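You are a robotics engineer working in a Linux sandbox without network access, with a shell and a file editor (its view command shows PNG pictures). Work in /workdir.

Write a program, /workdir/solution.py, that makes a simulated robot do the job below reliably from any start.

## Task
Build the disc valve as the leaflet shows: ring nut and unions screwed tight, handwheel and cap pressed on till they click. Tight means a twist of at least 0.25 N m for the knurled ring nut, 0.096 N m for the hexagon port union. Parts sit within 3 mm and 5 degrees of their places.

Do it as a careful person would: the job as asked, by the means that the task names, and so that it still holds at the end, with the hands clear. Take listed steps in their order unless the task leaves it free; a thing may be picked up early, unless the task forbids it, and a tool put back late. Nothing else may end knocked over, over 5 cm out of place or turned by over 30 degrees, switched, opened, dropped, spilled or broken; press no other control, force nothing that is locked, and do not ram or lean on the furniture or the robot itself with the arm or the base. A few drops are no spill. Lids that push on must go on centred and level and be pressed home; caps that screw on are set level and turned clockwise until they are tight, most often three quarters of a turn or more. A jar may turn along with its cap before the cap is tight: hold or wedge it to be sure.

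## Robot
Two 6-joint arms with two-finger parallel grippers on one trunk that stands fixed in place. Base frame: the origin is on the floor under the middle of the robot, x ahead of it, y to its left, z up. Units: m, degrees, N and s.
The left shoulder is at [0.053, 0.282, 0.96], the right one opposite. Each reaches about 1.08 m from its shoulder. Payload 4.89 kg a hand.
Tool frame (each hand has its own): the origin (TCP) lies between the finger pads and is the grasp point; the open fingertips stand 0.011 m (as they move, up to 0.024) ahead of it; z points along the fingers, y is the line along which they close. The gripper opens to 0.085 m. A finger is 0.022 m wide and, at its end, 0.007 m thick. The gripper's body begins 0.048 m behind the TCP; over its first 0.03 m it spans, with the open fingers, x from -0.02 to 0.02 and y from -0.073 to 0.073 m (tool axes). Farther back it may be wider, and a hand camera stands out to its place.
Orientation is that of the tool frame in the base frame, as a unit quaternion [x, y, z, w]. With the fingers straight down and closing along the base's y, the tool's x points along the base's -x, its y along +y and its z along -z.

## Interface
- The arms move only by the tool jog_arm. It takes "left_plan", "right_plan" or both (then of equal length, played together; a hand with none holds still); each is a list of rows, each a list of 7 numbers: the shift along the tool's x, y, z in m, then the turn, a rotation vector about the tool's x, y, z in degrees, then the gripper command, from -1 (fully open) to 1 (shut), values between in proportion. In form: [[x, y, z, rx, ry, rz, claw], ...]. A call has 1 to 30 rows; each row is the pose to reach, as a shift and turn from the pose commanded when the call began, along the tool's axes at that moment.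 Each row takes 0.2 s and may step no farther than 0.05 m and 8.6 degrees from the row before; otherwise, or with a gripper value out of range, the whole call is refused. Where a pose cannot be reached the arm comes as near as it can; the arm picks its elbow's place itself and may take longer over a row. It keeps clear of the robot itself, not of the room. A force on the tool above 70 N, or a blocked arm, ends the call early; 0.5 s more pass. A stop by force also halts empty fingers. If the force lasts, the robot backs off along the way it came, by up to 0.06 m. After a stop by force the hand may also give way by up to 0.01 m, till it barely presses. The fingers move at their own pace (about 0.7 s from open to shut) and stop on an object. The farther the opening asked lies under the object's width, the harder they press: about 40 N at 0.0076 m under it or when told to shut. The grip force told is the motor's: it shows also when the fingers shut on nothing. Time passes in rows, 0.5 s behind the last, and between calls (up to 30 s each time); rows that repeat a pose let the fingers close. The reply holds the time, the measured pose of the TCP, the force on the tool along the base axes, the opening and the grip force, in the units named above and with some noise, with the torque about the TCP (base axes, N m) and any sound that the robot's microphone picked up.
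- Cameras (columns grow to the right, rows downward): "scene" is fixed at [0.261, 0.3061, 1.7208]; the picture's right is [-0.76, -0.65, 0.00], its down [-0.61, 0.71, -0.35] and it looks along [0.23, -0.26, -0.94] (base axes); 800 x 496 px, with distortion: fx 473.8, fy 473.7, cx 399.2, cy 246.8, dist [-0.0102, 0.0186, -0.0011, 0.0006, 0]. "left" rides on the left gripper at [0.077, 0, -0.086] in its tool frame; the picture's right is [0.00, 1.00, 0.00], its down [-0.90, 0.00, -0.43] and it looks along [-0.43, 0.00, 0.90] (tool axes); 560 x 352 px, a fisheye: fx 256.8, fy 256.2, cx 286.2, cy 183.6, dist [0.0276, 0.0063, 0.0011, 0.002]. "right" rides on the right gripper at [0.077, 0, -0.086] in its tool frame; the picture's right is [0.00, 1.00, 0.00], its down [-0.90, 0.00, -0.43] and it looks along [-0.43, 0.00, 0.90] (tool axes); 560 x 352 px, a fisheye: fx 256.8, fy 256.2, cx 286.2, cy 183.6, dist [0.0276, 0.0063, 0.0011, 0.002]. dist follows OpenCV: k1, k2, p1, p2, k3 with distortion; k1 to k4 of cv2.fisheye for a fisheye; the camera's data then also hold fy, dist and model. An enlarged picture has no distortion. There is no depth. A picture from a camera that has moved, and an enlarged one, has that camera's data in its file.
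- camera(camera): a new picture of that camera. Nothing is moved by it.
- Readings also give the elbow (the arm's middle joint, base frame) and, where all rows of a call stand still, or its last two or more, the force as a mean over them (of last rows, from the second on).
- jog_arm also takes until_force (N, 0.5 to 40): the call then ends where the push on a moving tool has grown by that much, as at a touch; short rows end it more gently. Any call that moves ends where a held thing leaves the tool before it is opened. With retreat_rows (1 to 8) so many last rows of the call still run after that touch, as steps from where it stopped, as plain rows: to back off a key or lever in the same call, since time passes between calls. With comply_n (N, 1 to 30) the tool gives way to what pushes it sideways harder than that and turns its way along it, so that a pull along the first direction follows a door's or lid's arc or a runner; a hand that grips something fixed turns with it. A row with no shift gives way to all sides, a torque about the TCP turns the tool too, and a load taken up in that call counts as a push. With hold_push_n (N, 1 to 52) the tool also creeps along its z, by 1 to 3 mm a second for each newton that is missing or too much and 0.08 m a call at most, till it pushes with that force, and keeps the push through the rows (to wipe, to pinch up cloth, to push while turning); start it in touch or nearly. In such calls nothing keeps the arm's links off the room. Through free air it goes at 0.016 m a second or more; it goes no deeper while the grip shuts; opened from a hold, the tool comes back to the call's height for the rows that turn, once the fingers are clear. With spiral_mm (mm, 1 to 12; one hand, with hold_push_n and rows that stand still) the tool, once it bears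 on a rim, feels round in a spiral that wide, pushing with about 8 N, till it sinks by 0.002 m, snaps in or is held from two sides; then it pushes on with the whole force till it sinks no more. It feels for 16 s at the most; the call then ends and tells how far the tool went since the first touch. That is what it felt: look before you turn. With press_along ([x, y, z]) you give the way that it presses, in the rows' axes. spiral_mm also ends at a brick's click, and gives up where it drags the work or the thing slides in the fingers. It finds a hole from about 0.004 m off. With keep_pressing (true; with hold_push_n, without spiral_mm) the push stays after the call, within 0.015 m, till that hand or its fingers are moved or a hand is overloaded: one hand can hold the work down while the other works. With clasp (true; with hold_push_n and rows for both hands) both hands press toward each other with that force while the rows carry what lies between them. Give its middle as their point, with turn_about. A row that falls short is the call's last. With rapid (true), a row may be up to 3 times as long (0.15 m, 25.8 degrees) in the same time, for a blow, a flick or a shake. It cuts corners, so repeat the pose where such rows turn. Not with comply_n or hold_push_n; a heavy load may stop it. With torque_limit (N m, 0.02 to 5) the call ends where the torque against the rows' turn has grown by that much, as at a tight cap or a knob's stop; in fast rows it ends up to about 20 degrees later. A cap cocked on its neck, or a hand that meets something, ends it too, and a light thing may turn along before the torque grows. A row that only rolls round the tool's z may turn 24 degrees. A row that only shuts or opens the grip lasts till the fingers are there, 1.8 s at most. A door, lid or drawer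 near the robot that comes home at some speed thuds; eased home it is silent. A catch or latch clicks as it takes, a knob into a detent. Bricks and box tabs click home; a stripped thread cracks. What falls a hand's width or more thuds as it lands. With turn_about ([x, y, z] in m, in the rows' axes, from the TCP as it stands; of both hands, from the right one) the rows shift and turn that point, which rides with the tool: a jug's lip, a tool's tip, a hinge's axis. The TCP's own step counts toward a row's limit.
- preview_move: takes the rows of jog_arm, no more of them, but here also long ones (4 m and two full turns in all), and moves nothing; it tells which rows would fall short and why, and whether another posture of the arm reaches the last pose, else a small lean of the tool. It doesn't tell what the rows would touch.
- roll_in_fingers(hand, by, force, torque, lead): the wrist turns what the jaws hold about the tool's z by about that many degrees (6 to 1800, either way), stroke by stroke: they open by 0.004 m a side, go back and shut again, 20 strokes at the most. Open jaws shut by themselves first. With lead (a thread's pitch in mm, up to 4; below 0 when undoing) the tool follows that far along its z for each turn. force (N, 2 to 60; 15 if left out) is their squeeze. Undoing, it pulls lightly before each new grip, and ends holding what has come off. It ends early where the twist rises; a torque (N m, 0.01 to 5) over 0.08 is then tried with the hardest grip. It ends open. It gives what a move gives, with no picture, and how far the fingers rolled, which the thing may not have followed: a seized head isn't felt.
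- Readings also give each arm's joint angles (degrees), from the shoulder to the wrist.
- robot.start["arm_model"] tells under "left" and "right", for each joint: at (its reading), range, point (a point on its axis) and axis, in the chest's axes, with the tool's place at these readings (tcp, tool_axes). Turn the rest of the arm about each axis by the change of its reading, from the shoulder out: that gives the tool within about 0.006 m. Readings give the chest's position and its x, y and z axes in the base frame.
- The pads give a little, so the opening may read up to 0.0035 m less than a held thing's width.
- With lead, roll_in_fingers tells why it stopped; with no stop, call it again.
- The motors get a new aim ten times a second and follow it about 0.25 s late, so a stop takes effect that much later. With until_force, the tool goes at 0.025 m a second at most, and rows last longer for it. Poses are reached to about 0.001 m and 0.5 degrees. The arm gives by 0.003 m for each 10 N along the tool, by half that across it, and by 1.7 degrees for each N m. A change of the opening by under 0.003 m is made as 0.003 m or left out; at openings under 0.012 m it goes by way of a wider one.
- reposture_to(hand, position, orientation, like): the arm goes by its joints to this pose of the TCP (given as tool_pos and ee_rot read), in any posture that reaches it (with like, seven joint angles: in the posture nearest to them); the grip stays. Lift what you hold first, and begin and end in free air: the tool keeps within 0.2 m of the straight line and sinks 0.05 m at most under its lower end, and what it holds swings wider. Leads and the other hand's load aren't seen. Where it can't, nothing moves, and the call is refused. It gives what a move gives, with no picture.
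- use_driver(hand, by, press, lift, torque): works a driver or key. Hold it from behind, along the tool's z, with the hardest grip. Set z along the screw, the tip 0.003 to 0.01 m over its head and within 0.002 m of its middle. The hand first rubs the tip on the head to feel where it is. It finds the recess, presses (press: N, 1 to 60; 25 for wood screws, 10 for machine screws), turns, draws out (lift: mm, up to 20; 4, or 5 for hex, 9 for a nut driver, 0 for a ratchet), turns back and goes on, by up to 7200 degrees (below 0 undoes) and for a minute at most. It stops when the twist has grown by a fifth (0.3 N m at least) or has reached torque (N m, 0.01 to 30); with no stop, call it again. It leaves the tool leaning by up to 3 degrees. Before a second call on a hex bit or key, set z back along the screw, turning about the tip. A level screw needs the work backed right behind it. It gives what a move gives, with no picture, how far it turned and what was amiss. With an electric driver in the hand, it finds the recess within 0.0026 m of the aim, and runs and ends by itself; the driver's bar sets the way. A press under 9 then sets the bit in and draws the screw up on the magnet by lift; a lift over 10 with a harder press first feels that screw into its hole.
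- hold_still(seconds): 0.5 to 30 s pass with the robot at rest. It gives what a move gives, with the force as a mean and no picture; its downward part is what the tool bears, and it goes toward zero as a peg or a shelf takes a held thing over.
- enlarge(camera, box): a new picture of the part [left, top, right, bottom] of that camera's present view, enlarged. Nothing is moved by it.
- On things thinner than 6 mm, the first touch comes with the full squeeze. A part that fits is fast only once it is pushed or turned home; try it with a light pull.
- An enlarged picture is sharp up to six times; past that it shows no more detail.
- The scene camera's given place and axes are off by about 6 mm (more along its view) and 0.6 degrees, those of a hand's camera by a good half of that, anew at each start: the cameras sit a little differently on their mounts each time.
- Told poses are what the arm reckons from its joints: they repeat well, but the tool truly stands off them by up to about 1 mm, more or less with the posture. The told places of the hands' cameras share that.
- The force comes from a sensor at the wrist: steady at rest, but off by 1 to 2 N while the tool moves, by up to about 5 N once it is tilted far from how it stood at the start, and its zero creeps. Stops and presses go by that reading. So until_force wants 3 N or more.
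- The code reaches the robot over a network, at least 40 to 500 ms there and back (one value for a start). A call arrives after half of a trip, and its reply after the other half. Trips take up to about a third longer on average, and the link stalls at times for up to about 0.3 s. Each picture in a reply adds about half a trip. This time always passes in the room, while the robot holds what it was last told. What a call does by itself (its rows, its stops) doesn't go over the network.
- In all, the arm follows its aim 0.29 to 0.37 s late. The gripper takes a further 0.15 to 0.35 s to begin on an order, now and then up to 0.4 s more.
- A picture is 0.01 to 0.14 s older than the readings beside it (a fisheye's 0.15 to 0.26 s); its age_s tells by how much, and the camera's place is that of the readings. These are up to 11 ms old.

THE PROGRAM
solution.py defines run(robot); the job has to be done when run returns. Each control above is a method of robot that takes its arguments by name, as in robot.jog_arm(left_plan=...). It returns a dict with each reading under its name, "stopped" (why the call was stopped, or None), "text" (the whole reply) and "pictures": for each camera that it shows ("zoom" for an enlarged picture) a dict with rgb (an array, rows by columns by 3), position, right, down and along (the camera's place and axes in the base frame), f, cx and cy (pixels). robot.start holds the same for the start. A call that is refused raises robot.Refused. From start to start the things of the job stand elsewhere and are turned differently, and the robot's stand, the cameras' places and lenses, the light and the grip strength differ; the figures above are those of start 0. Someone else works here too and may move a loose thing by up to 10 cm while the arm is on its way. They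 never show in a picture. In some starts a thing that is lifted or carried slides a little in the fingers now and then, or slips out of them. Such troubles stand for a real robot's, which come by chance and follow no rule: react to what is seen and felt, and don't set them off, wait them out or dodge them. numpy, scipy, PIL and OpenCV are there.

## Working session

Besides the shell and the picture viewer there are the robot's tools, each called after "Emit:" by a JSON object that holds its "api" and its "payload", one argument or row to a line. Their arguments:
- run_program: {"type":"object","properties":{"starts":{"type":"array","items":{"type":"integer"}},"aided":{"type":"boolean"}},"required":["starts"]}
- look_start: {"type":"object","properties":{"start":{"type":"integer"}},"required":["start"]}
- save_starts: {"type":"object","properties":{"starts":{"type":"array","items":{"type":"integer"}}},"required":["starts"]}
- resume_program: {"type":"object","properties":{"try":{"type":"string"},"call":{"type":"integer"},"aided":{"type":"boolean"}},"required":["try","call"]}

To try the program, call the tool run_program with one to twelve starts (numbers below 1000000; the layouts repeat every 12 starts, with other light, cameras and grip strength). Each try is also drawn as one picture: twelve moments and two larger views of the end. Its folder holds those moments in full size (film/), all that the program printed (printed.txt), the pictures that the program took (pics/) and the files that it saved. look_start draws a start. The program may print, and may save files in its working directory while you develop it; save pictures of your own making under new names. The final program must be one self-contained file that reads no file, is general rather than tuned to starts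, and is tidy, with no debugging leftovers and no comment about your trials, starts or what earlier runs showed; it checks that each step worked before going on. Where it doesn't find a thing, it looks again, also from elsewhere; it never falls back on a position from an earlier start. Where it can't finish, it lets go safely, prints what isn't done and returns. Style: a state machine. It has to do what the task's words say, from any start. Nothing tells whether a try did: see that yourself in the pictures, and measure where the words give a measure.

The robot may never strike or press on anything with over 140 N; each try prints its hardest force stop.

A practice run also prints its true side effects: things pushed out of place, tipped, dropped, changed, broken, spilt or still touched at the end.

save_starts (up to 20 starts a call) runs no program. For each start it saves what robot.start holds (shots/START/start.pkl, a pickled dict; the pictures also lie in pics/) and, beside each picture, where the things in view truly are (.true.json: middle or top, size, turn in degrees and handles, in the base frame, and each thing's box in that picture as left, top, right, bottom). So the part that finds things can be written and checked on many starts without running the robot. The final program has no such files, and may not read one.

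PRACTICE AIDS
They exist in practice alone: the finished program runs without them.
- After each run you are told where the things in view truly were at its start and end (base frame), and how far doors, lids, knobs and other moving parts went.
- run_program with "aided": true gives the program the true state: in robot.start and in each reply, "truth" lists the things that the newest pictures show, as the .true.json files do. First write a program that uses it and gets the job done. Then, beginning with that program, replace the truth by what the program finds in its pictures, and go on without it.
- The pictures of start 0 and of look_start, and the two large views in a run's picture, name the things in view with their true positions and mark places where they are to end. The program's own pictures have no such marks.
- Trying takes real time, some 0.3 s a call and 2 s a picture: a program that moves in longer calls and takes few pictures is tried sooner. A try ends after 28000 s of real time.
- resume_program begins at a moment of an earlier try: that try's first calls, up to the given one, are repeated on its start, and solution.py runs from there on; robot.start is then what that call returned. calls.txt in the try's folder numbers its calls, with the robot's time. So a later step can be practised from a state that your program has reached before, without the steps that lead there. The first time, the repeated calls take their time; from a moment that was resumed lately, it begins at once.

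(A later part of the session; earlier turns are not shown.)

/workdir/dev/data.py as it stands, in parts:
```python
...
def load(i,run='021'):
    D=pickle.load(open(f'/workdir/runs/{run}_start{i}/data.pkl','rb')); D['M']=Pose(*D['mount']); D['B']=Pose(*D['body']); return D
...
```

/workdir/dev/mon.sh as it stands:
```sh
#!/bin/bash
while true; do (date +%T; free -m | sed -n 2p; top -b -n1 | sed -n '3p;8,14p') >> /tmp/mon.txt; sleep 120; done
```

View /workdir/runs/023_start8/film.png

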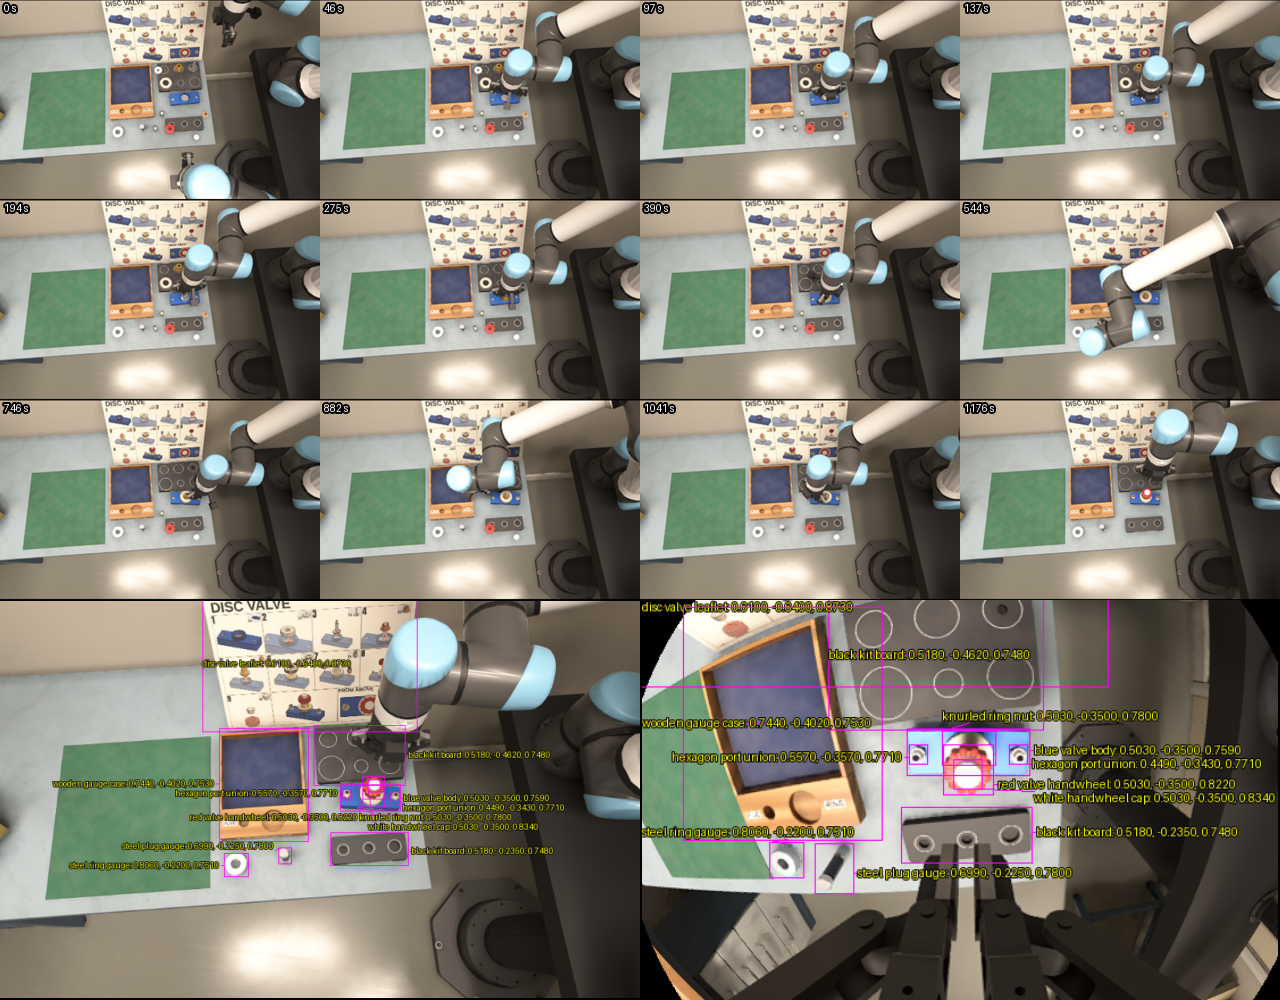

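```bash
cd /workdir && pgrep -af mon.sh; for s in 2 4 8 9; do echo "--- $s"; grep -n -B7 -A14 -E "TROUBLE|feel True \[.* [0-9]{2}\.[0-9]\]" runs/023_start$s/log.txt | cut -c1-190; done
```

```text
--- 2
--- 4
2-  11.5     stock eaflet 68, e body 60, e case 68,  board 60,  board 54, dwheel LOST, bonnet LOST,  gauge LOST, ng nut LOST, seat LOST, pindle LOST, earing LOST,  gauge LOST, cap LOST,  uni
3-  11.5     f001
4-  11.5 == calibrate seat call 7 real 30 rss 166
5-  24.9     calibrate 0.66 [0.3 1.2 5.2] f002
6-  27.3     calibrate 0.64 [ 1.8 -0.4  6. ] f003
7-  30.4     calibrate 0.73 [-2.   3.1  3.7] f004
8-  35.0     calibrate 0.34 [3.3 4.2 5.1] f005
9:  35.0 TROUBLE the valve body is not where it was
10-  35.0 == recover seat call 15 real 50 rss 166
11-  35.0 == find_body seat call 15 real 50 rss 166
12-  50.4     stock eaflet 80, e body 60, e case 89,  board 59,  board 65, dwheel LOST, bonnet LOST,  gauge LOST, ng nut LOST, seat LOST, pindle LOST, earing LOST,  gauge LOST, cap LOST,  un
13-  50.4     f006
14-  50.4 == calibrate seat call 22 real 70 rss 175
15-  61.1     calibrate 0.78 [-2.6 -0.6  3.8] f007
16-  63.7     calibrate 0.73 [-4.  -1.7  4.2] f008
17-  66.7     calibrate 0.80 [-1.5  0.6  2.8] f009
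18-  71.3     calibrate 0.75 [-4.5  1.   3.7] f010
19-  78.6     calibrate 0.78 [-5.  -1.9  3.9] f011
20-  78.6     mount [ 77.7   0.2 -82.4] [557.6 141.9 739. ] rms 0.10
21-  78.6 == survey seat call 32 real 101 rss 175
22-  91.3     stock eaflet 69, e body 70, e case 57,  board 74,  board 55, dwheel 78, bonnet 66,  gauge 54, ng nut 64, seat 55, pindle 42, earing 51,  gauge 47, cap 62,  union 51,  union 43
23-  91.3     f012
--- 8
143- 500.0     plan w20+10 lean 50 rest tilt 0
144- 500.0 == pick port union call 222 real 902 rss 346
145- 510.0     pick 0.57 [ 0.1  0.1 -0.1] f053
146- 514.3     feel False [-0.5  0.5 -0.2] F [-2.5 -1.2  1.8]
147- 516.0 == set_down port union call 227 real 918 rss 346
148- 518.1    ! jog_arm stopped in row 6 (right hand): the held thing left the tool; the commanded pose is now the measured one
149- 518.1     short go set_down [ 30.7 161.7]
150: 518.1 TROUBLE the port union has left the fingers
151- 518.1 == recover port union call 228 real 921 rss 346
152- 523.2 == survey port union call 231 real 927 rss 346
153- 533.9     stock eaflet 59, e body 76, e case 89,  board 78,  board 58, dwheel 61,  gauge 42,  gauge 37, cap 61,  union 44,  union 44
154- 533.9     f054
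155- 533.9 == inspect port union call 241 real 957 rss 361
156- 546.8     close 0.55 f055 moved [ 0.4  0.3 -1.6] tilt 90 foot -0.7  true d[ 0.1 -0.  -0. ] tilt 90
157- 546.8     plan w27+14 lean 0 rest tilt 90
158- 546.8 == pick port union call 245 real 981 rss 361
159- 555.4     pick 0.51 [ 0.   0.2 -0.2] f056
160- 559.7     feel False [ 0.  -0.1 -0.6] F [-1.2 -0.9  1. ]
161- 561.4 == set_down port union call 250 real 1007 rss 361
162- 565.5     held True 0.63 f057 [-1.1 -0.2  1.1] 0.9 deg w 26.9  true d[ 1.5 -0.3 -2. ] tilt 89
163- 571.1     feel False [-0.7 -0.1  0.7] F [-1.6 -0.7  0. ]
164- 574.9 == inspect port union call 256 real 1047 rss 361
--
229- 834.9     plan w13+14 lean 0 fit
230- 834.9 == pick port union call 368 real 1699 rss 361
231- 839.3     pick 0.65 [ 0.3 -0.3  0.1] f081
232- 843.8     feel False [-0.5 -0.  -0.2] F [-1.2 -1.   0.2]
233- 845.4 == place port union call 373 real 1715 rss 361
234- 848.9    ! jog_arm stopped in row 13 (right hand): the held thing left the tool; the commanded pose is now the measured one
235- 848.9     short go place [ 60.5 144.6]
236: 848.9 TROUBLE the port union has left the fingers
237- 848.9 == recover port union call 374 real 1721 rss 361
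238- 853.9 == survey port union call 377 real 1727 rss 361
239- 863.9     stock eaflet 60, e body 76, e case 89,  board 78,  board 59, dwheel 59,  gauge 41,  gauge 41, cap 62,  union 52
240- 863.9     f082
241- 863.9 == inspect port union call 387 real 1769 rss 364
242- 884.3     close 0.61 f083 moved [-0.4 -0.9  2.6] tilt 0 foot 16.6  true d[-0.6 -0.5  0.9] tilt 0
243- 884.3     plan w13+14 lean 0 fit
244- 884.3 == pick port union call 391 real 1807 rss 364
245- 891.6     pick 0.63 [ 0.1 -0.1 -0.1] f084
246- 895.7     feel False [-0.6  0.   0.6] F [-0.8 -0.9  0.2]
247- 897.5 == place port union call 396 real 1835 rss 364
248- 902.5     held True 0.56 f085 [-0.5  0.2  0.6] 1.4 deg w 12.4  true d[-0.4  0.4 -0. ] tilt 2
249- 902.5     body True 0.67 f086 [0.1 0.1 0.1] -6.6  true d[-0.7 -0.  -0.2] tilt 0
250- 907.8     feel False [ 0.3 -0.1  2.1] F [-3.2 -1.1  5.4]
--- 9
29-  97.8     plan w12+14 lean 0 fit
30-  97.8 == pick spindle call 50 real 168 rss 353
31- 104.2     pick 0.60 [-0.1  0.1  0.2] f015
32- 107.5     feel False [ 0.5 -0.2  0.6] F [-0.1 -0.4  0.6]
33- 109.0 == place spindle call 55 real 179 rss 353
34- 110.3    ! jog_arm stopped in row 5 (left hand): the held thing left the tool; the commanded pose is now the measured one
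35- 110.3     short go place [166.7   6.9]
36: 110.3 TROUBLE the spindle has left the fingers
37- 110.3 == recover spindle call 56 real 181 rss 353
38- 114.3 == survey spindle call 59 real 185 rss 353
39- 121.6     stock eaflet 60, e body 71, e case 83,  board 71,  board 50, dwheel 54, bonnet 66,  gauge 45, ng nut 59, earing 60,  gauge 36, cap 66,  union 35,  union 34, pindle 52
40- 121.6     f016
41- 121.6 == inspect spindle call 69 real 203 rss 353
42- 131.0     close 0.57 f017 moved [0.8 0.6 1. ] tilt 0 foot 7.6  true d[ 0.1 -1.2 -0.1] tilt 0
43- 131.0     plan w12+14 lean 0 fit
44- 131.0 == pick spindle call 73 real 212 rss 353
45- 134.4     pick 0.63 [-0.2 -0.1  0.1] f018
46- 137.9     feel False [-0.1 -0.3 -0.4] F [0.2 0.  0.1]
47- 139.4 == place spindle call 78 real 220 rss 353
48- 142.8     held True 0.56 f019 [ 0.4 -0.3 -0.6] 0.4 deg w 12.0  true d[-0.  -0.8  0.7] tilt 1
49- 142.8     body True 0.73 f020 [0.3 0.6 0.2] 44.8  true d[-0.1 -1.2  0.4] tilt 0
50- 149.3     feel False [ 0.2 -0.1  2.2] F [-1.3  0.3  4.9]
--
215- 682.7     plan w13+14 lean 0 fit
216- 682.7 == pick port union call 358 real 1361 rss 353
217- 685.8     pick 0.65 [ 0.1 -0.   0.1] f078
218- 689.3     feel False [ 0.6  0.3 -0.6] F [0.  0.4 0.3]
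219- 690.7 == place port union call 363 real 1373 rss 353
220- 692.0    ! jog_arm stopped in row 4 (left hand): the held thing left the tool; the commanded pose is now the measured one
221- 692.0     short go place [131.4 162.9]
222: 692.0 TROUBLE the port union has left the fingers
223- 692.0 == recover port union call 364 real 1375 rss 353
224- 695.9 == survey port union call 367 real 1381 rss 353
225- 703.6     stock eaflet 59, e body 74, e case 86,  board 73,  board 53, dwheel 54,  gauge 46,  gauge 35, cap 65,  union 51
226- 703.6     f079
227- 703.6 == inspect port union call 377 real 1414 rss 359
228- 721.5     close 0.57 f080 moved [ 0.9  0.1 -1.6] tilt 0 foot 15.3  true d[ 0.9 -0.5  0.2] tilt 0
229- 721.5     plan w13+14 lean 0 fit
230- 721.5 == pick port union call 381 real 1447 rss 359
231- 724.8     pick 0.64 [-0.  -0.1  0.1] f081
232- 728.3     feel False [ 0.6 -0.2 -0.6] F [0.2 0.5 0.7]
233- 729.7 == place port union call 386 real 1464 rss 359
234- 735.0     held True 0.56 f082 [-0.4 -0.1  0.1] 0.5 deg w 12.3  true d[-0.5 -0.1 -0.3] tilt 0
235- 735.0     body True 0.67 f083 [-0.3  1.   0.2] 40.2  true d[ 0.  -0.5  0.4] tilt 0
236- 738.6     feel False [ 0.1 -0.   1.4] F [-0.1 -0.2  3.9]
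```

```bash
cd /workdir && sed -n '14,45p' runs/023_start2/log.txt | cut -c1-170; for s in 1 2 4 7 8 9; do echo "--- $s"; grep -E "mount" runs/023_start$s/log.txt; awk '/^ *[0-9.]+ == /{st=$3; k=$4} st=="tighten"&&k=="port"&&/twist_to/{printf "%s ", $(NF-2)} /== tighten port/{printf "\nunion: "} st=="press"&&/bear_down/{printf "[%s z%s w%s] ", k,$7,$NF} st=="press"&&/heard/{printf "SNAP "} /== press/{printf "\n"} st=="check"&&/part/&&(k=="handwheel"||k=="cap"){sub(/.*\[/,"",$0)}' runs/023_start$s/log.txt; echo; awk '/^ *[0-9.]+ == /{st=$3; k=$4} st=="place"&&/feel/{s=$0; sub(/.*feel/,"",s); printf "%s:%s\n",k,s}' runs/023_start$s/log.txt | sed 's/  */ /g' | tr '\n' ';'; echo; done
```

```text
  54.3 == inspect seat call 27 real 115 rss 350
  81.1     close 0.65 f008 moved [ 0.7 -0.7 -4. ] tilt 0 foot 16.0  true d[ 0.7 -0.1 -0.2] tilt 0
  81.1     plan w36+14 lean 0 fit
  81.1 == pick seat call 31 real 138 rss 350
  85.3     pick 0.83 [-0.2  0.3  0.1] f009
  89.4     feel False [-0.4  0.3  0.4] F [0.  0.4 1.8]
  91.4 == place seat call 36 real 152 rss 350
  95.8     held True 0.67 f010 [-0.2  0.6 -0.2] 0.1 deg w 36.0  true d[-0.5 -0.9  0.2] tilt 0
  95.8     body True 0.68 f011 [-0.1 -0.2 -0. ] 44.3  true d[-0.5 -0.7 -0.2] tilt 0
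 100.5     feel False [-0.   0.   1.6] F [-0.7  2.5  4. ]
 101.8 == place seat call 42 real 170 rss 350
 103.3     held True 0.67 f012 [ 0.  0. -0.] 0.0 deg w 36.0  true d[-0.4  0.2 -0.5] tilt 1
 103.3     body True 0.69 f013 [-0.   0.5  0. ] 44.4  true d[-0.6 -0.2 -0.2] tilt 0
 107.9     feel False [ 0.1 -0.3  0.7] F [-0.5 -0.7  1.2]
 110.7 == check seat call 49 real 184 rss 350
 112.2     body True 0.78 f014 [-0.2 -0.1 -0. ] 44.4  true d[-0.8 -0.3 -0.2] tilt 0
 112.2     part True 0.80 f015 [-0.  -0.1 16.4] tilt 0.2 spin 0  true d[-0.8 -0.4  0.2] tilt 0
 112.2 == inspect spindle call 52 real 190 rss 350
 119.2     close 0.62 f016 moved [  1.9  -5.1 -10.6] tilt 0 foot 9.0  true d[ 0.5 -0.4  0.8] tilt 0
 119.2     plan w12+14 lean 0 fit
 119.2 == pick spindle call 56 real 201 rss 350
 126.3     pick 0.64 [-0.2  0.1 -0. ] f017
 130.4     feel False [ 0.8  0.  -0.2] F [0.2 0.1 1.6]
 132.1 == place spindle call 61 real 211 rss 350
 136.1     held True 0.61 f018 [-0.3 -0.3  0.4] 0.3 deg w 12.0  true d[-0.6  0.1  0.1] tilt 0
 136.1     body True 0.74 f019 [ 0.3  0.1 -0.1] 44.3  true d[-0.5 -0.2 -0.2] tilt 0
 142.0     feel False [ 0.2 -0.2  2.7] F [0.8 0.5 5.9]
 145.2 == check spindle call 68 real 229 rss 350
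 147.9     body True 0.80 f020 [ 0.5 -0.1 -0. ] 44.3  true d[-0.  -0.3 -0.2] tilt 0
 147.9     part True 0.72 f021 [ 0.1  0.  18.7] tilt 0.1 spin -1  true d[ 0.  -0.3  0.5] tilt 0
 147.9 == inspect bearing call 71 real 236 rss 350
 157.1     close 0.71 f022 moved [-0.2 -0.   1.6] tilt 0 foot 0.1  true d[-0.1 -0.8 -0.1] tilt 0
--- 1
  45.5     mount [ 73.6   0.6 -81. ] [492.    1.9 739.9] rms 0.14
 433.9    ! jog_arm stopped in row 29 (left hand): the torque grew by the amount asked; the commanded pose is now the measured one
 726.2    ! jog_arm stopped in row 5 (left hand): the torque grew by the amount asked; the commanded pose is now the measured one
 954.7    ! jog_arm stopped in row 5 (left hand): the torque grew by the amount asked; the commanded pose is now the measured one

union: 0.085 0.105 0.125 0.135 0.145 
union: 0.098 0.118 0.107 0.118 0.118 0.118 0.137 0.088 0.107 0.158 0.147 0.137 
SNAP [handwheel z115.0 w8.3] [handwheel z115.0 w8.3] [handwheel z115.0 w8.3] 
SNAP [cap z125.8 w5.1] [cap z125.7 w5.1] [cap z125.7 w5.1] 
seat: False [ 0.5 0.1 -0.4] F [-0.1 -0.4 -0.4];spindle: False [-0.1 -0.2 2.4] F [ 0.3 -0.9 4. ];bearing: False [ 0.1 -0.2 -0.4] F [ 0.4 0.1 -0.5];bonnet: True [ 0.4 -0.4 1.9] F [ 0.4 -0.2 0.1];ring: False [-0.3 -0.1 1.9] F [-0.8 0.6 2.9];port: True [-0.5 0.1 1.1] F [ 0.3 0. -0.1];port: False [-0.1 -0.2 1.9] F [-1. 1.2 4.4];handwheel: False [ 0. -0.1 1.6] F [-0.9 0.4 3.7];cap: False [0.2 0.3 1.1] F [-0.9 -0.7 2.5];
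--- 2
  44.0     mount [ 76.8   1.  -89.2] [469.5  -7.3 739.8] rms 0.15
 335.9    ! jog_arm stopped in row 30 (right hand): the torque grew by the amount asked; the commanded pose is now the measured on
 576.9    ! jog_arm stopped in row 3 (right hand): the torque grew by the amount asked; the commanded pose is now the measured one
 829.6    ! jog_arm stopped in row 5 (right hand): the torque grew by the amount asked; the commanded pose is now the measured one

union: 0.077 0.087 0.107 0.087 0.107 0.087 0.107 0.107 0.087 0.128 0.128 0.087 0.057 0.097 0.128 0.158 0.238 
union: 0.110 0.140 0.120 0.140 
[handwheel z115.9 w8.4] SNAP [handwheel z115.1 w7.6] [handwheel z115.1 w7.2] 
[cap z125.7 w4.8] SNAP [cap z124.8 w4.8] [cap z124.8 w4.8] 
seat: False [-0. 0. 1.6] F [-0.7 2.5 4. ];seat: False [ 0.1 -0.3 0.7] F [-0.5 -0.7 1.2];spindle: False [ 0.2 -0.2 2.7] F [0.8 0.5 5.9];bearing: False [-0.1 0. 0.7] F [-0.1 0.3 0.8];bonnet: False [-0. -0. 2.2] F [-0.3 -0.4 4.1];ring: False [-0.3 -0.2 2.2] F [-0.7 -0.9 6.3];port: False [ 0.1 -0.1 1.9] F [0.2 0.1 6.1];port: False [0. 0.4 1.8] F [-1.5 -0.6 6.7];handwheel: False [-0.3 0.1 1.8] F [-0.1 1. 4.8];cap: False [-0.5 -0.1 0.6] F [0.3 0. 4.3];
--- 4
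  78.6     mount [ 77.7   0.2 -82.4] [557.6 141.9 739. ] rms 0.10
 351.8    ! jog_arm stopped in row 30 (right hand): the torque grew by the amount asked; the commanded pose is now the measured on
 615.1    ! jog_arm stopped in row 5 (right hand): the torque grew by the amount asked; the commanded pose is now the measured one
 844.5    ! jog_arm stopped in row 5 (right hand): the torque grew by the amount asked; the commanded pose is now the measured one

union: 0.135 0.145 0.165 0.135 
union: 0.138 0.148 0.138 0.128 
[handwheel z116.0 w8.5] SNAP [handwheel z115.0 w8.8] [handwheel z115.0 w8.8] 
[cap z125.7 w6.5] [cap z125.6 w6.5] [cap z125.6 w6.5] 
seat: False [-0.2 0.4 -0.2] F [ 0.1 -0.7 -0.1];spindle: False [ 0.3 -0. 2.1] F [-1.3 -1. 2.6];bearing: False [-0.3 0.3 0.9] F [-0.5 -0.8 -0.4];bonnet: False [0.2 0.3 2.1] F [-2. -1.7 5.1];ring: False [0.8 0. 2. ] F [-2. -2.3 5.2];port: False [ 0.2 -0.3 2. ] F [-1.9 -1.9 4.8];port: False [-0.7 -0.2 2.1] F [-2.5 -1.4 4.6];handwheel: False [ 0. -0.2 1.8] F [-2.1 -0.2 4.2];cap: False [-0.5 0.3 0.6] F [-0.4 0.4 2. ];
--- 7
  39.5     mount [ 75.8  -1.8 -85.5] [485.2  19.3 739.6] rms 0.16
 320.6    ! jog_arm stopped in row 29 (left hand): the torque grew by the amount asked; the commanded pose is now the measured one
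 555.2    ! jog_arm stopped in row 5 (left hand): the torque grew by the amount asked; the commanded pose is now the measured one
 735.6    ! jog_arm stopped in row 6 (left hand): the torque grew by the amount asked; the commanded pose is now the measured one

union: 0.112 0.122 0.122 0.122 0.152 
union: 0.118 0.098 0.128 0.118 0.107 0.118 0.147 0.147 
[handwheel z115.8 w7.7] SNAP [handwheel z114.9 w7.7] [handwheel z114.9 w7.7] 
[cap z125.8 w6.8] [cap z125.7 w6.8] [cap z125.7 w6.8] 
seat: False [0.5 0.2 0.3] F [ 0.2 -0.3 0.2];spindle: True [-0.2 -0.5 2.5] F [0. 0.1 0.8];bearing: False [-0.1 -0.7 0.4] F [0.5 0. 0.2];bonnet: False [ 0.1 -0.3 2.1] F [-0.7 0.8 5.2];ring: False [-0. 0.3 2.2] F [-1. -0.1 5.2];port: True [-1. 0.4 1.9] F [ 0.4 -0.1 0.5];port: False [0.1 0. 2.1] F [-0.9 2. 4.9];handwheel: False [ 0.5 -0.7 2. ] F [0.2 0.2 4.4];cap: False [ 0. -0.2 0.6] F [ 0.7 -0.5 1.4];
--- 8
  46.5     mount [ 76.6   1.1 -83.1] [ 504.3 -350.8  739.8] rms 0.08
 408.1    ! jog_arm stopped in row 29 (right hand): the torque grew by the amount asked; the commanded pose is now the measured on
 747.8    ! jog_arm stopped in row 6 (right hand): the torque grew by the amount asked; the commanded pose is now the measured one
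1012.7    ! jog_arm stopped in row 5 (right hand): the torque grew by the amount asked; the commanded pose is now the measured one

[seat z49.7 w0.0] [seat z49.7 w0.0] [seat z49.7 w0.0] 
[seat z49.7 w0.0] [seat z49.7 w0.0] [seat z49.7 w0.0] 
[seat z49.9 w0.0] [seat z49.9 w0.0] [seat z49.9 w0.0] 
union: 0.110 0.130 0.150 0.150 
union: 0.120 0.120 0.150 0.150 
[handwheel z116.2 w7.6] SNAP [handwheel z115.0 w8.0] [handwheel z115.0 w7.6] 
[cap z126.0 w6.7] [cap z125.9 w6.7] [cap z125.9 w6.7] 
seat: False [ 0.3 -0.2 0.1] F [-0.8 0.2 0.2];spindle: False [0.7 0.4 3.2] F [-2.1 0.6 7.5];bearing: False [0. 0. 0.2] F [-1.2 -0.3 0.5];bonnet: False [-0. 0.1 2.2] F [-1.6 0.1 6.1];ring: True [-0.4 0.5 2.1] F [-0.3 -0.6 0.3];port: True [0.3 0.2 1.4] F [-1.3 -0.9 0.5];port: False [ 0.3 -0.1 2.1] F [-3.2 -1.1 5.4];handwheel: False [0.4 0.2 1.8] F [-1.6 -0.4 4.2];cap: False [0.1 0.3 0.5] F [-0.4 0.3 3.2];
--- 9
  37.0     mount [ 72.7  -1.5 -83.4] [532.4  57.6 740.4] rms 0.14
 315.7    ! jog_arm stopped in row 28 (left hand): the torque grew by the amount asked; the commanded pose is now the measured one
 574.6    ! jog_arm stopped in row 6 (left hand): the torque grew by the amount asked; the commanded pose is now the measured one
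 824.6    ! jog_arm stopped in row 5 (left hand): the torque grew by the amount asked; the commanded pose is now the measured one

union: 0.128 0.138 0.117 0.177 
union: 0.130 0.120 0.160 0.140 
[handwheel z116.4 w8.7] SNAP [handwheel z115.5 w8.7] [handwheel z115.5 w8.7] 
[cap z126.2 w4.8] SNAP [cap z125.1 w4.5] [cap z125.1 w4.5] 
seat: False [-0.6 -0.1 0.2] F [2.1 0.1 2.4];spindle: False [ 0.2 -0.1 2.2] F [-1.3 0.3 4.9];bearing: False [ 0.4 0.1 -0.6] F [ 0. -0.3 0.3];bonnet: True [0.4 0.3 1.9] F [ 0.1 -0.8 0. ];ring: False [-0.2 -0.1 1.9] F [-0.5 0.8 3.2];port: True [-0.6 0. 1.6] F [ 0.3 -0.8 0.6];port: False [ 0.1 -0. 1.4] F [-0.1 -0.2 3.9];handwheel: False [ 0.1 -0.4 1.7] F [-0.1 -0.4 4.2];cap: False [ 0.1 -0. 1.1] F [-0.7 0.2 2.4];
```

```bash
cd /workdir && for s in 1 2 4 7 8 9; do echo "--- $s"; awk '/== place handwheel/{p=1} p' runs/023_start$s/log.txt | grep -E "part|heard|feel|== p" | cut -c1-150 | sed 's/jog_arm stopped.*heard/.. heard/'; done; sed -n '22,50p' runs/023_start8/log.txt | cut -c1-160
```

```text
--- 1
1043.6 == place handwheel call 439 real 2186 rss 348
1053.8     feel False [ 0.  -0.1  1.6] F [-0.9  0.4  3.7]
1060.5     part True 0.87 f098 [ 0.   0.2 72.9] tilt 0.1 spin 15  true d[-0.3  0.2 -0.7] tilt 0
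1060.5 == press handwheel call 449 real 2243 rss 348
1071.9     feel True [0.7 0.5 4.1] F [ 0.  -0.4  0.2]
1074.3    ! jog_arm  heard: snap
1084.0     part True 0.86 f100 [-0.2  0.1 72.1] tilt 0.1 spin 15  true d[-0.4 -0.  -0.5] tilt 0
1092.3 == pick cap call 465 real 2343 rss 348
1101.4     feel False [ 0.1 -0.2 -0.1] F [ 0.4 -0.8 -0.7]
1103.1 == place cap call 470 real 2362 rss 348
1114.4     feel False [0.2 0.3 1.1] F [-0.9 -0.7  2.5]
1120.2     part True 0.88 f106 [ 0.  -0.1 86.5] tilt 0.3 spin 1  true d[-0.3 -0.2 -0.1] tilt 0
1120.2 == press cap call 480 real 2404 rss 348
1130.3    ! .. heard: snap
1130.3     feel True [-0.5 -0.3  4. ] F [ 0.3 -0.4  0. ]
1142.5     part True 0.86 f108 [-0.1 -0.1 86.9] tilt 0.4 spin 1  true d[-0.1  0.   0.4] tilt 0
--- 2
 892.3 == place handwheel call 419 real 1956 rss 350
 902.4     feel False [-0.3  0.1  1.8] F [-0.1  1.   4.8]
 908.1     part True 0.87 f096 [-0.1  0.3 73.2] tilt 0.2 spin -13  true d[ 0.2  0.4 -0.5] tilt 0
 908.1 == press handwheel call 429 real 2009 rss 350
 917.5     feel True [-0.   0.4  3.6] F [0.5 0.2 3.4]
 922.8    ! jog_arm  heard: snap
 929.2     part True 0.86 f098 [-0.2  0.2 71.7] tilt 0.2 spin -13  true d[ 0.1 -0.1 -1. ] tilt 0
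 938.5 == pick cap call 445 real 2095 rss 350
 946.7     feel False [-0.8 -0.4  0.2] F [1.1 0.7 1.7]
 948.4 == place cap call 450 real 2110 rss 350
 958.7     feel False [-0.5 -0.1  0.6] F [0.3 0.  4.3]
 964.0     part True 0.80 f104 [-0.1  0.  86.7] tilt 0.4 spin -0  true d[ 0.5 -0.3  0. ] tilt 0
 964.0 == press cap call 460 real 2156 rss 350
 972.9     feel True [0.3 0.5 4. ] F [0.1 1.2 2.1]
 977.5    ! jog_arm  heard: snap
 983.7     part True 0.79 f106 [-0.3  0.1 85.8] tilt 0.4 spin 1  true d[ 0.1 -0.3  0.1] tilt 0
--- 4
 901.3 == place handwheel call 425 real 1921 rss 350
 910.6     feel False [ 0.  -0.2  1.8] F [-2.1 -0.2  4.2]
 915.9     part True 0.87 f100 [-0.1 -0.1 73.2] tilt 0.1 spin 15  true d[-0.1 -0.7 -1.3] tilt 0
 915.9 == press handwheel call 435 real 1962 rss 350
 925.3     feel True [0.2 0.1 4.6] F [-1.  -0.1  1.6]
 929.9    ! jog_arm  heard: snap
 936.7     part True 0.88 f102 [-0.1  0.1 72.1] tilt 0.1 spin 15  true d[-0.3 -1.  -1.4] tilt 0
 944.3 == pick cap call 451 real 2053 rss 350
 952.0     feel False [-0.7  0.1  0.1] F [-0.8 -0.3  1.2]
 953.8 == place cap call 456 real 2069 rss 350
 965.1     feel False [-0.5  0.3  0.6] F [-0.4  0.4  2. ]
 966.6    ! jog_arm  heard: snap
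 970.5     part True 0.82 f108 [-0.4 -0.  86.8] tilt 0.3 spin 1  true d[ 0.5 -1.  -0.6] tilt 0
 970.5 == press cap call 466 real 2115 rss 350
 979.2     feel True [0.4 0.5 4.4] F [-1.   0.2  1.8]
 990.3     part True 0.82 f110 [-0.4 -0.  87. ] tilt 0.3 spin 1  true d[-0.5 -1.  -0.5] tilt 0
--- 7
 792.5 == place handwheel call 408 real 1686 rss 343
 800.7     feel False [ 0.5 -0.7  2. ] F [0.2 0.2 4.4]
 806.0     part True 0.84 f094 [ 0.1 -0.3 73.3] tilt 0.1 spin 15  true d[-0.3 -0.6 -0.6] tilt 0
 806.0 == press handwheel call 418 real 1721 rss 343
 813.9     feel True [ 0.4 -0.3  3.6] F [0.5 0.5 1.6]
 818.2    ! jog_arm  heard: snap
 824.2     part True 0.81 f096 [ 0.2 -0.3 72.4] tilt 0.1 spin 15  true d[-0.2 -0.6 -0.5] tilt 0
 847.2 == pick cap call 445 real 1848 rss 343
 854.2     feel False [ 0.3 -0.2 -0.2] F [ 0.4  0.5 -0.1]
 855.5 == place cap call 450 real 1862 rss 343
 865.1     feel False [ 0.  -0.2  0.6] F [ 0.7 -0.5  1.4]
 866.4    ! jog_arm  heard: snap
 869.9     part True 0.88 f103 [ 0.1 -0.  86.9] tilt 0.1 spin -1  true d[-0.6 -0.2  0. ] tilt 0
 869.9 == press cap call 460 real 1894 rss 343
 877.3     feel True [0.2 0.1 4. ] F [0.5 0.4 0.5]
 887.5     part True 0.86 f105 [ 0.1 -0.  87.2] tilt 0.1 spin 2  true d[-0.5 -0.3  0.4] tilt 0
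--- 8
1073.7 == place handwheel call 473 real 2325 rss 364
1086.0     feel False [0.4 0.2 1.8] F [-1.6 -0.4  4.2]
1092.1     part True 0.85 f104 [ 0.3  0.2 72.9] tilt 0.1 spin 12  true d[-0.2 -0.  -0.8] tilt 0
1092.1 == press handwheel call 483 real 2390 rss 364
1102.5     feel True [0.2 0.  4.3] F [-0.3 -1.4  0.8]
1107.3    ! jog_arm  heard: snap
1114.4     part True 0.84 f106 [ 0.3  0.3 72. ] tilt 0.1 spin 12  true d[ 0.   0.2 -0.7] tilt 0
1122.5 == pick cap call 499 real 2467 rss 364
1131.4     feel False [-0.6 -0.3 -0.1] F [-0.4 -1.2  0.4]
1133.2 == place cap call 504 real 2484 rss 364
1144.7     feel False [0.1 0.3 0.5] F [-0.4  0.3  3.2]
1146.3    ! jog_arm  heard: snap
1150.3     part True 0.81 f112 [ 0.2  0.  86.7] tilt 0.3 spin -0  true d[-0.  -0.2  0.1] tilt 0
1150.3 == press cap call 514 real 2534 rss 364
1160.0     feel True [ 0.6 -0.2  4. ] F [-0.7 -1.4  0.7]
1171.9     part True 0.79 f114 [ 0.3 -0.  87. ] tilt 0.3 spin -1  true d[ 0.  -0.2  0.3] tilt 0
--- 9
 877.3 == place handwheel call 464 real 1894 rss 359
 885.1     feel False [ 0.1 -0.4  1.7] F [-0.1 -0.4  4.2]
 890.0     part True 0.82 f101 [-0.  -0.  73.3] tilt 0.2 spin 15  true d[ 0.2 -1.2  0.1] tilt 0
 890.0 == press handwheel call 474 real 1932 rss 359
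 897.7     feel True [-0.2  0.2  3.5] F [0.  0.4 1.3]
 901.8    ! jog_arm  heard: snap
 907.5     part True 0.80 f103 [ 0.1 -0.2 71.9] tilt 0.2 spin 14  true d[ 0.3 -1.4 -0.3] tilt 0
 913.2 == pick cap call 490 real 2003 rss 359
 919.7     feel False [-0.2  0.3  0.5] F [-0.5 -0.8 -0.1]
 921.1 == place cap call 495 real 2017 rss 359
 930.4     feel False [ 0.1 -0.   1.1] F [-0.7  0.2  2.4]
 934.7     part True 0.83 f109 [-0.   0.  87.3] tilt 0.4 spin 0  true d[ 0.2 -1.4  1.2] tilt 0
 934.7 == press cap call 505 real 2056 rss 359
 942.3     feel True [ 0.3 -0.6  3.4] F [-0.5  0.1  1.6]
 946.4    ! jog_arm  heard: snap
 951.8     part True 0.82 f111 [ 0.   0.  85.6] tilt 0.5 spin 1  true d[-0.1 -1.1  0.5] tilt 0
  97.3     body True 0.70 f011 [-0.   0.1  0.1] 1.3  true d[-0.8  0.3 -0.2] tilt 0
 102.7     feel False [ 0.3 -0.2  0.1] F [-0.8  0.2  0.2]
 105.7 == check seat call 43 real 167 rss 346
 107.3     body True 0.79 f012 [-0.  -0.1  0.1] 1.3  true d[-0.8  0.2 -0.2] tilt 0
 107.3     part True 0.59 f013 [-0.7 -0.5 15.6] tilt 6.2 spin 0  true d[-0.3  0.2 -0.6] tilt 0
 107.3 == press seat call 46 real 173 rss 346
 117.3    ! jog_arm stopped in row 5 (right hand): the force on the tool changed by as much as was asked; the commanded pose now l
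 117.3     feel True [0.6 0.4 4.1] F [-0.3  0.3  0.9]
 119.7     bear_down True yaw -268.7>-268.7 z 49.7 F [-1.   0.5  3.8] T 0.000 w 0.0
 122.1     bear_down True yaw -268.7>-268.7 z 49.7 F [-2.   0.5  8.1] T -0.010 w 0.0
 124.5     bear_down True yaw -268.7>-268.7 z 49.7 F [-2.1  0.5  8.1] T 0.000 w 0.0
 126.0 == check seat call 54 real 196 rss 346
 128.4     body True 0.76 f014 [ 0.  -0.4 -0.1] 1.4  true d[-0.8 -0.2 -0.2] tilt 0
 128.4     part True 0.60 f015 [-0.6 -0.5 15.6] tilt 6.0 spin 3  true d[-0.1 -0.3 -0.7] tilt 0
 128.4 == press seat call 57 real 203 rss 346
 136.6    ! jog_arm stopped in row 5 (right hand): the force on the tool changed by as much as was asked; the commanded pose now l
 136.6     feel True [-0.  -0.5  4.1] F [0.2 0.4 0.4]
 139.0     bear_down True yaw -268.7>-268.7 z 49.7 F [-1.3  0.3  5. ] T 0.010 w 0.0
 141.6     bear_down True yaw -268.7>-268.7 z 49.7 F [-2.3 -0.1  9.3] T 0.000 w 0.0
 144.0     bear_down True yaw -268.7>-268.7 z 49.7 F [-2.4 -0.2  9.6] T 0.000 w 0.0
 145.5 == check seat call 64 real 224 rss 346
 148.0     body True 0.76 f016 [ 0.2  0.4 -0.1] 1.4  true d[ 0.4  0.2 -0.2] tilt 0
 148.0     part True 0.62 f017 [-0.5 -0.4 15.6] tilt 5.0 spin 0  true d[-0.8  0.1 -0.6] tilt 0
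 148.0 == press seat call 67 real 231 rss 346
 156.1    ! jog_arm stopped in row 4 (right hand): the force on the tool changed by as much as was asked; the commanded pose now l
 156.1     feel True [0.1 0.  4.2] F [-0.6  0.3  1.2]
 158.5     bear_down True yaw -268.7>-268.7 z 49.9 F [-1.7  0.1  5.2] T 0.010 w 0.0
 160.9     bear_down True yaw -268.7>-268.7 z 49.9 F [-3.1 -0.1 11.2] T 0.000 w 0.0
 163.4     bear_down True yaw -268.7>-268.7 z 49.9 F [-3.3 -0.1 11.6] T 0.010 w 0.0
```

```bash
cd /workdir && python3 -c "
import json,glob
f=sorted(glob.glob('shots/0/pics/*left*.true.json'))[0]; d=json.load(open(f)); print(json.dumps(d)[:900])"; grep -n "==" runs/023_start2/log.txt | grep -E "line_up|screw|press|place cap" ; grep -E "stock|== survey|TROUBLE" runs/023_start7/log.txt | cut -c1-250; grep -E "close" runs/023_start7/log.txt | cut -c1-150
```

```text
{"time_s": 0.0, "things": [{"name": "blue valve body", "centre": [0.514, 0.05, 0.759], "size": [0.132, 0.05, 0.038], "yaw": -134.0, "tilt": 0, "foot_top_z": [0.74, 0.778], "box": [97, -18, 203, 84]}, {"name": "white valve seat", "centre": [0.604, 0.021, 0.761], "size": [0.036, 0.036, 0.01], "yaw": 126.0, "tilt": 0, "foot_top_z": [0.756, 0.766], "box": [124, 81, 149, 108]}, {"name": "slotted valve spindle", "centre": [0.566, -0.141, 0.781], "size": [0.036, 0.036, 0.066], "yaw": -24.0, "tilt": 0, "foot_top_z": [0.748, 0.814], "box": [35, 73, 72, 103]}, {"name": "bronze thrust bearing", "centre": [0.423, 0.047, 0.763], "size": [0.026, 0.026, 0.014], "yaw": -79.0, "tilt": 0, "foot_top_z": [0.756, 0.77], "box": [132, -35, 157, -12]}, {"name": "brass valve bonnet", "centre": [0.614, -0.093, 0.771], "size": [0.041, 0.041, 0.029], "yaw": 148.0, "tilt": 0, "foot_top_z": [0.756, 0.785], "box": [68
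84: 267.5 == screw ring nut call 130 real 427 rss 350
98: 341.8 == line_up ring nut call 160 real 603 rss 350
143: 496.9 == screw port union call 231 real 907 rss 350
161: 583.5 == line_up port union call 270 real 1149 rss 350
222: 750.1 == screw port union call 354 real 1575 rss 350
240: 836.2 == line_up port union call 393 real 1834 rss 350
263: 908.1 == press handwheel call 429 real 2009 rss 350
280: 948.4 == place cap call 450 real 2110 rss 350
287: 964.0 == press cap call 460 real 2156 rss 350
  10.8     stock eaflet 75, e body 65, e case 90,  board 71,  board 56, dwheel LOST, bonnet LOST,  gauge LOST, ng nut LOST, seat LOST, pindle LOST, earing LOST,  gauge LOST, cap LOST,  union LOST,  union LOST
  39.5 == survey seat call 17 real 46 rss 167
  47.4     stock eaflet 68, e body 74, e case 88,  board 77,  board 45, dwheel 67, bonnet 59,  gauge 51, ng nut 84, seat 74, pindle 56, earing 65,  gauge 47, cap LOST,  union 43,  union 43
 824.2 == survey cap call 430 real 1787 rss 343
 832.9     stock eaflet 63, e body 77, e case 85,  board 81,  board 58,  gauge 52,  gauge 41, cap 63
  75.1     close 0.68 f008 moved [ 0.3 -0.  -0.3] tilt 43 foot -0.6  true d[-0.1  0.2 -0.9] tilt 43
 100.3     close 0.77 f011 moved [3.4 3.1 0.6] tilt 0 foot 0.5  true d[-0.6 -0.   0.1] tilt 0
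 127.1     close 0.65 f017 moved [ 0.3 -0.6 -0.7] tilt 0 foot 7.9  true d[-0.3 -0.5 -0.5] tilt 0
 154.3     close 0.67 f023 moved [0.3 0.  0.4] tilt 0 foot 16.3  true d[ 0.  -0.5 -0.1] tilt 0
 187.8     close 0.73 f031 moved [-0.  -0.1  0.5] tilt 0 foot 16.4  true d[-0.5 -0.4 -0.6] tilt 0
 217.7     close 0.71 f037 moved [-0.1 -0.1 -0.1] tilt 0 foot 15.2  true d[-0.5 -0.3 -1. ] tilt 0
 408.8     close 0.58 f051 moved [ 0.5 -0.3  1. ] tilt 90 foot -0.3  true d[-0.1  0.2  0.3] tilt 90
 442.1     close 0.67 f054 moved [-1.8  6.1  1. ] tilt 0 foot 15.9  true d[ 0.5 -0.5  0. ] tilt 0
 597.9     close 0.61 f070 moved [ 0.4 -0.2  0.3] tilt 90 foot -0.4  true d[0.3 0.3 0.1] tilt 90
 625.5     close 0.59 f073 moved [-0.3  0.6 -0.3] tilt 0 foot 0.1  true d[ 0.3 -0.2  0.1] tilt 0
 783.1     close 0.81 f089 moved [ 0.3 -0.1  0.7] tilt 0 foot 16.0  true d[-0.2  0.1  0. ] tilt 0
 847.2     close 0.72 f098 moved [ 0.6 -0.1  0.4] tilt 0 foot -0.0  true d[-0.1 -0.4 -0.9] tilt 0
```

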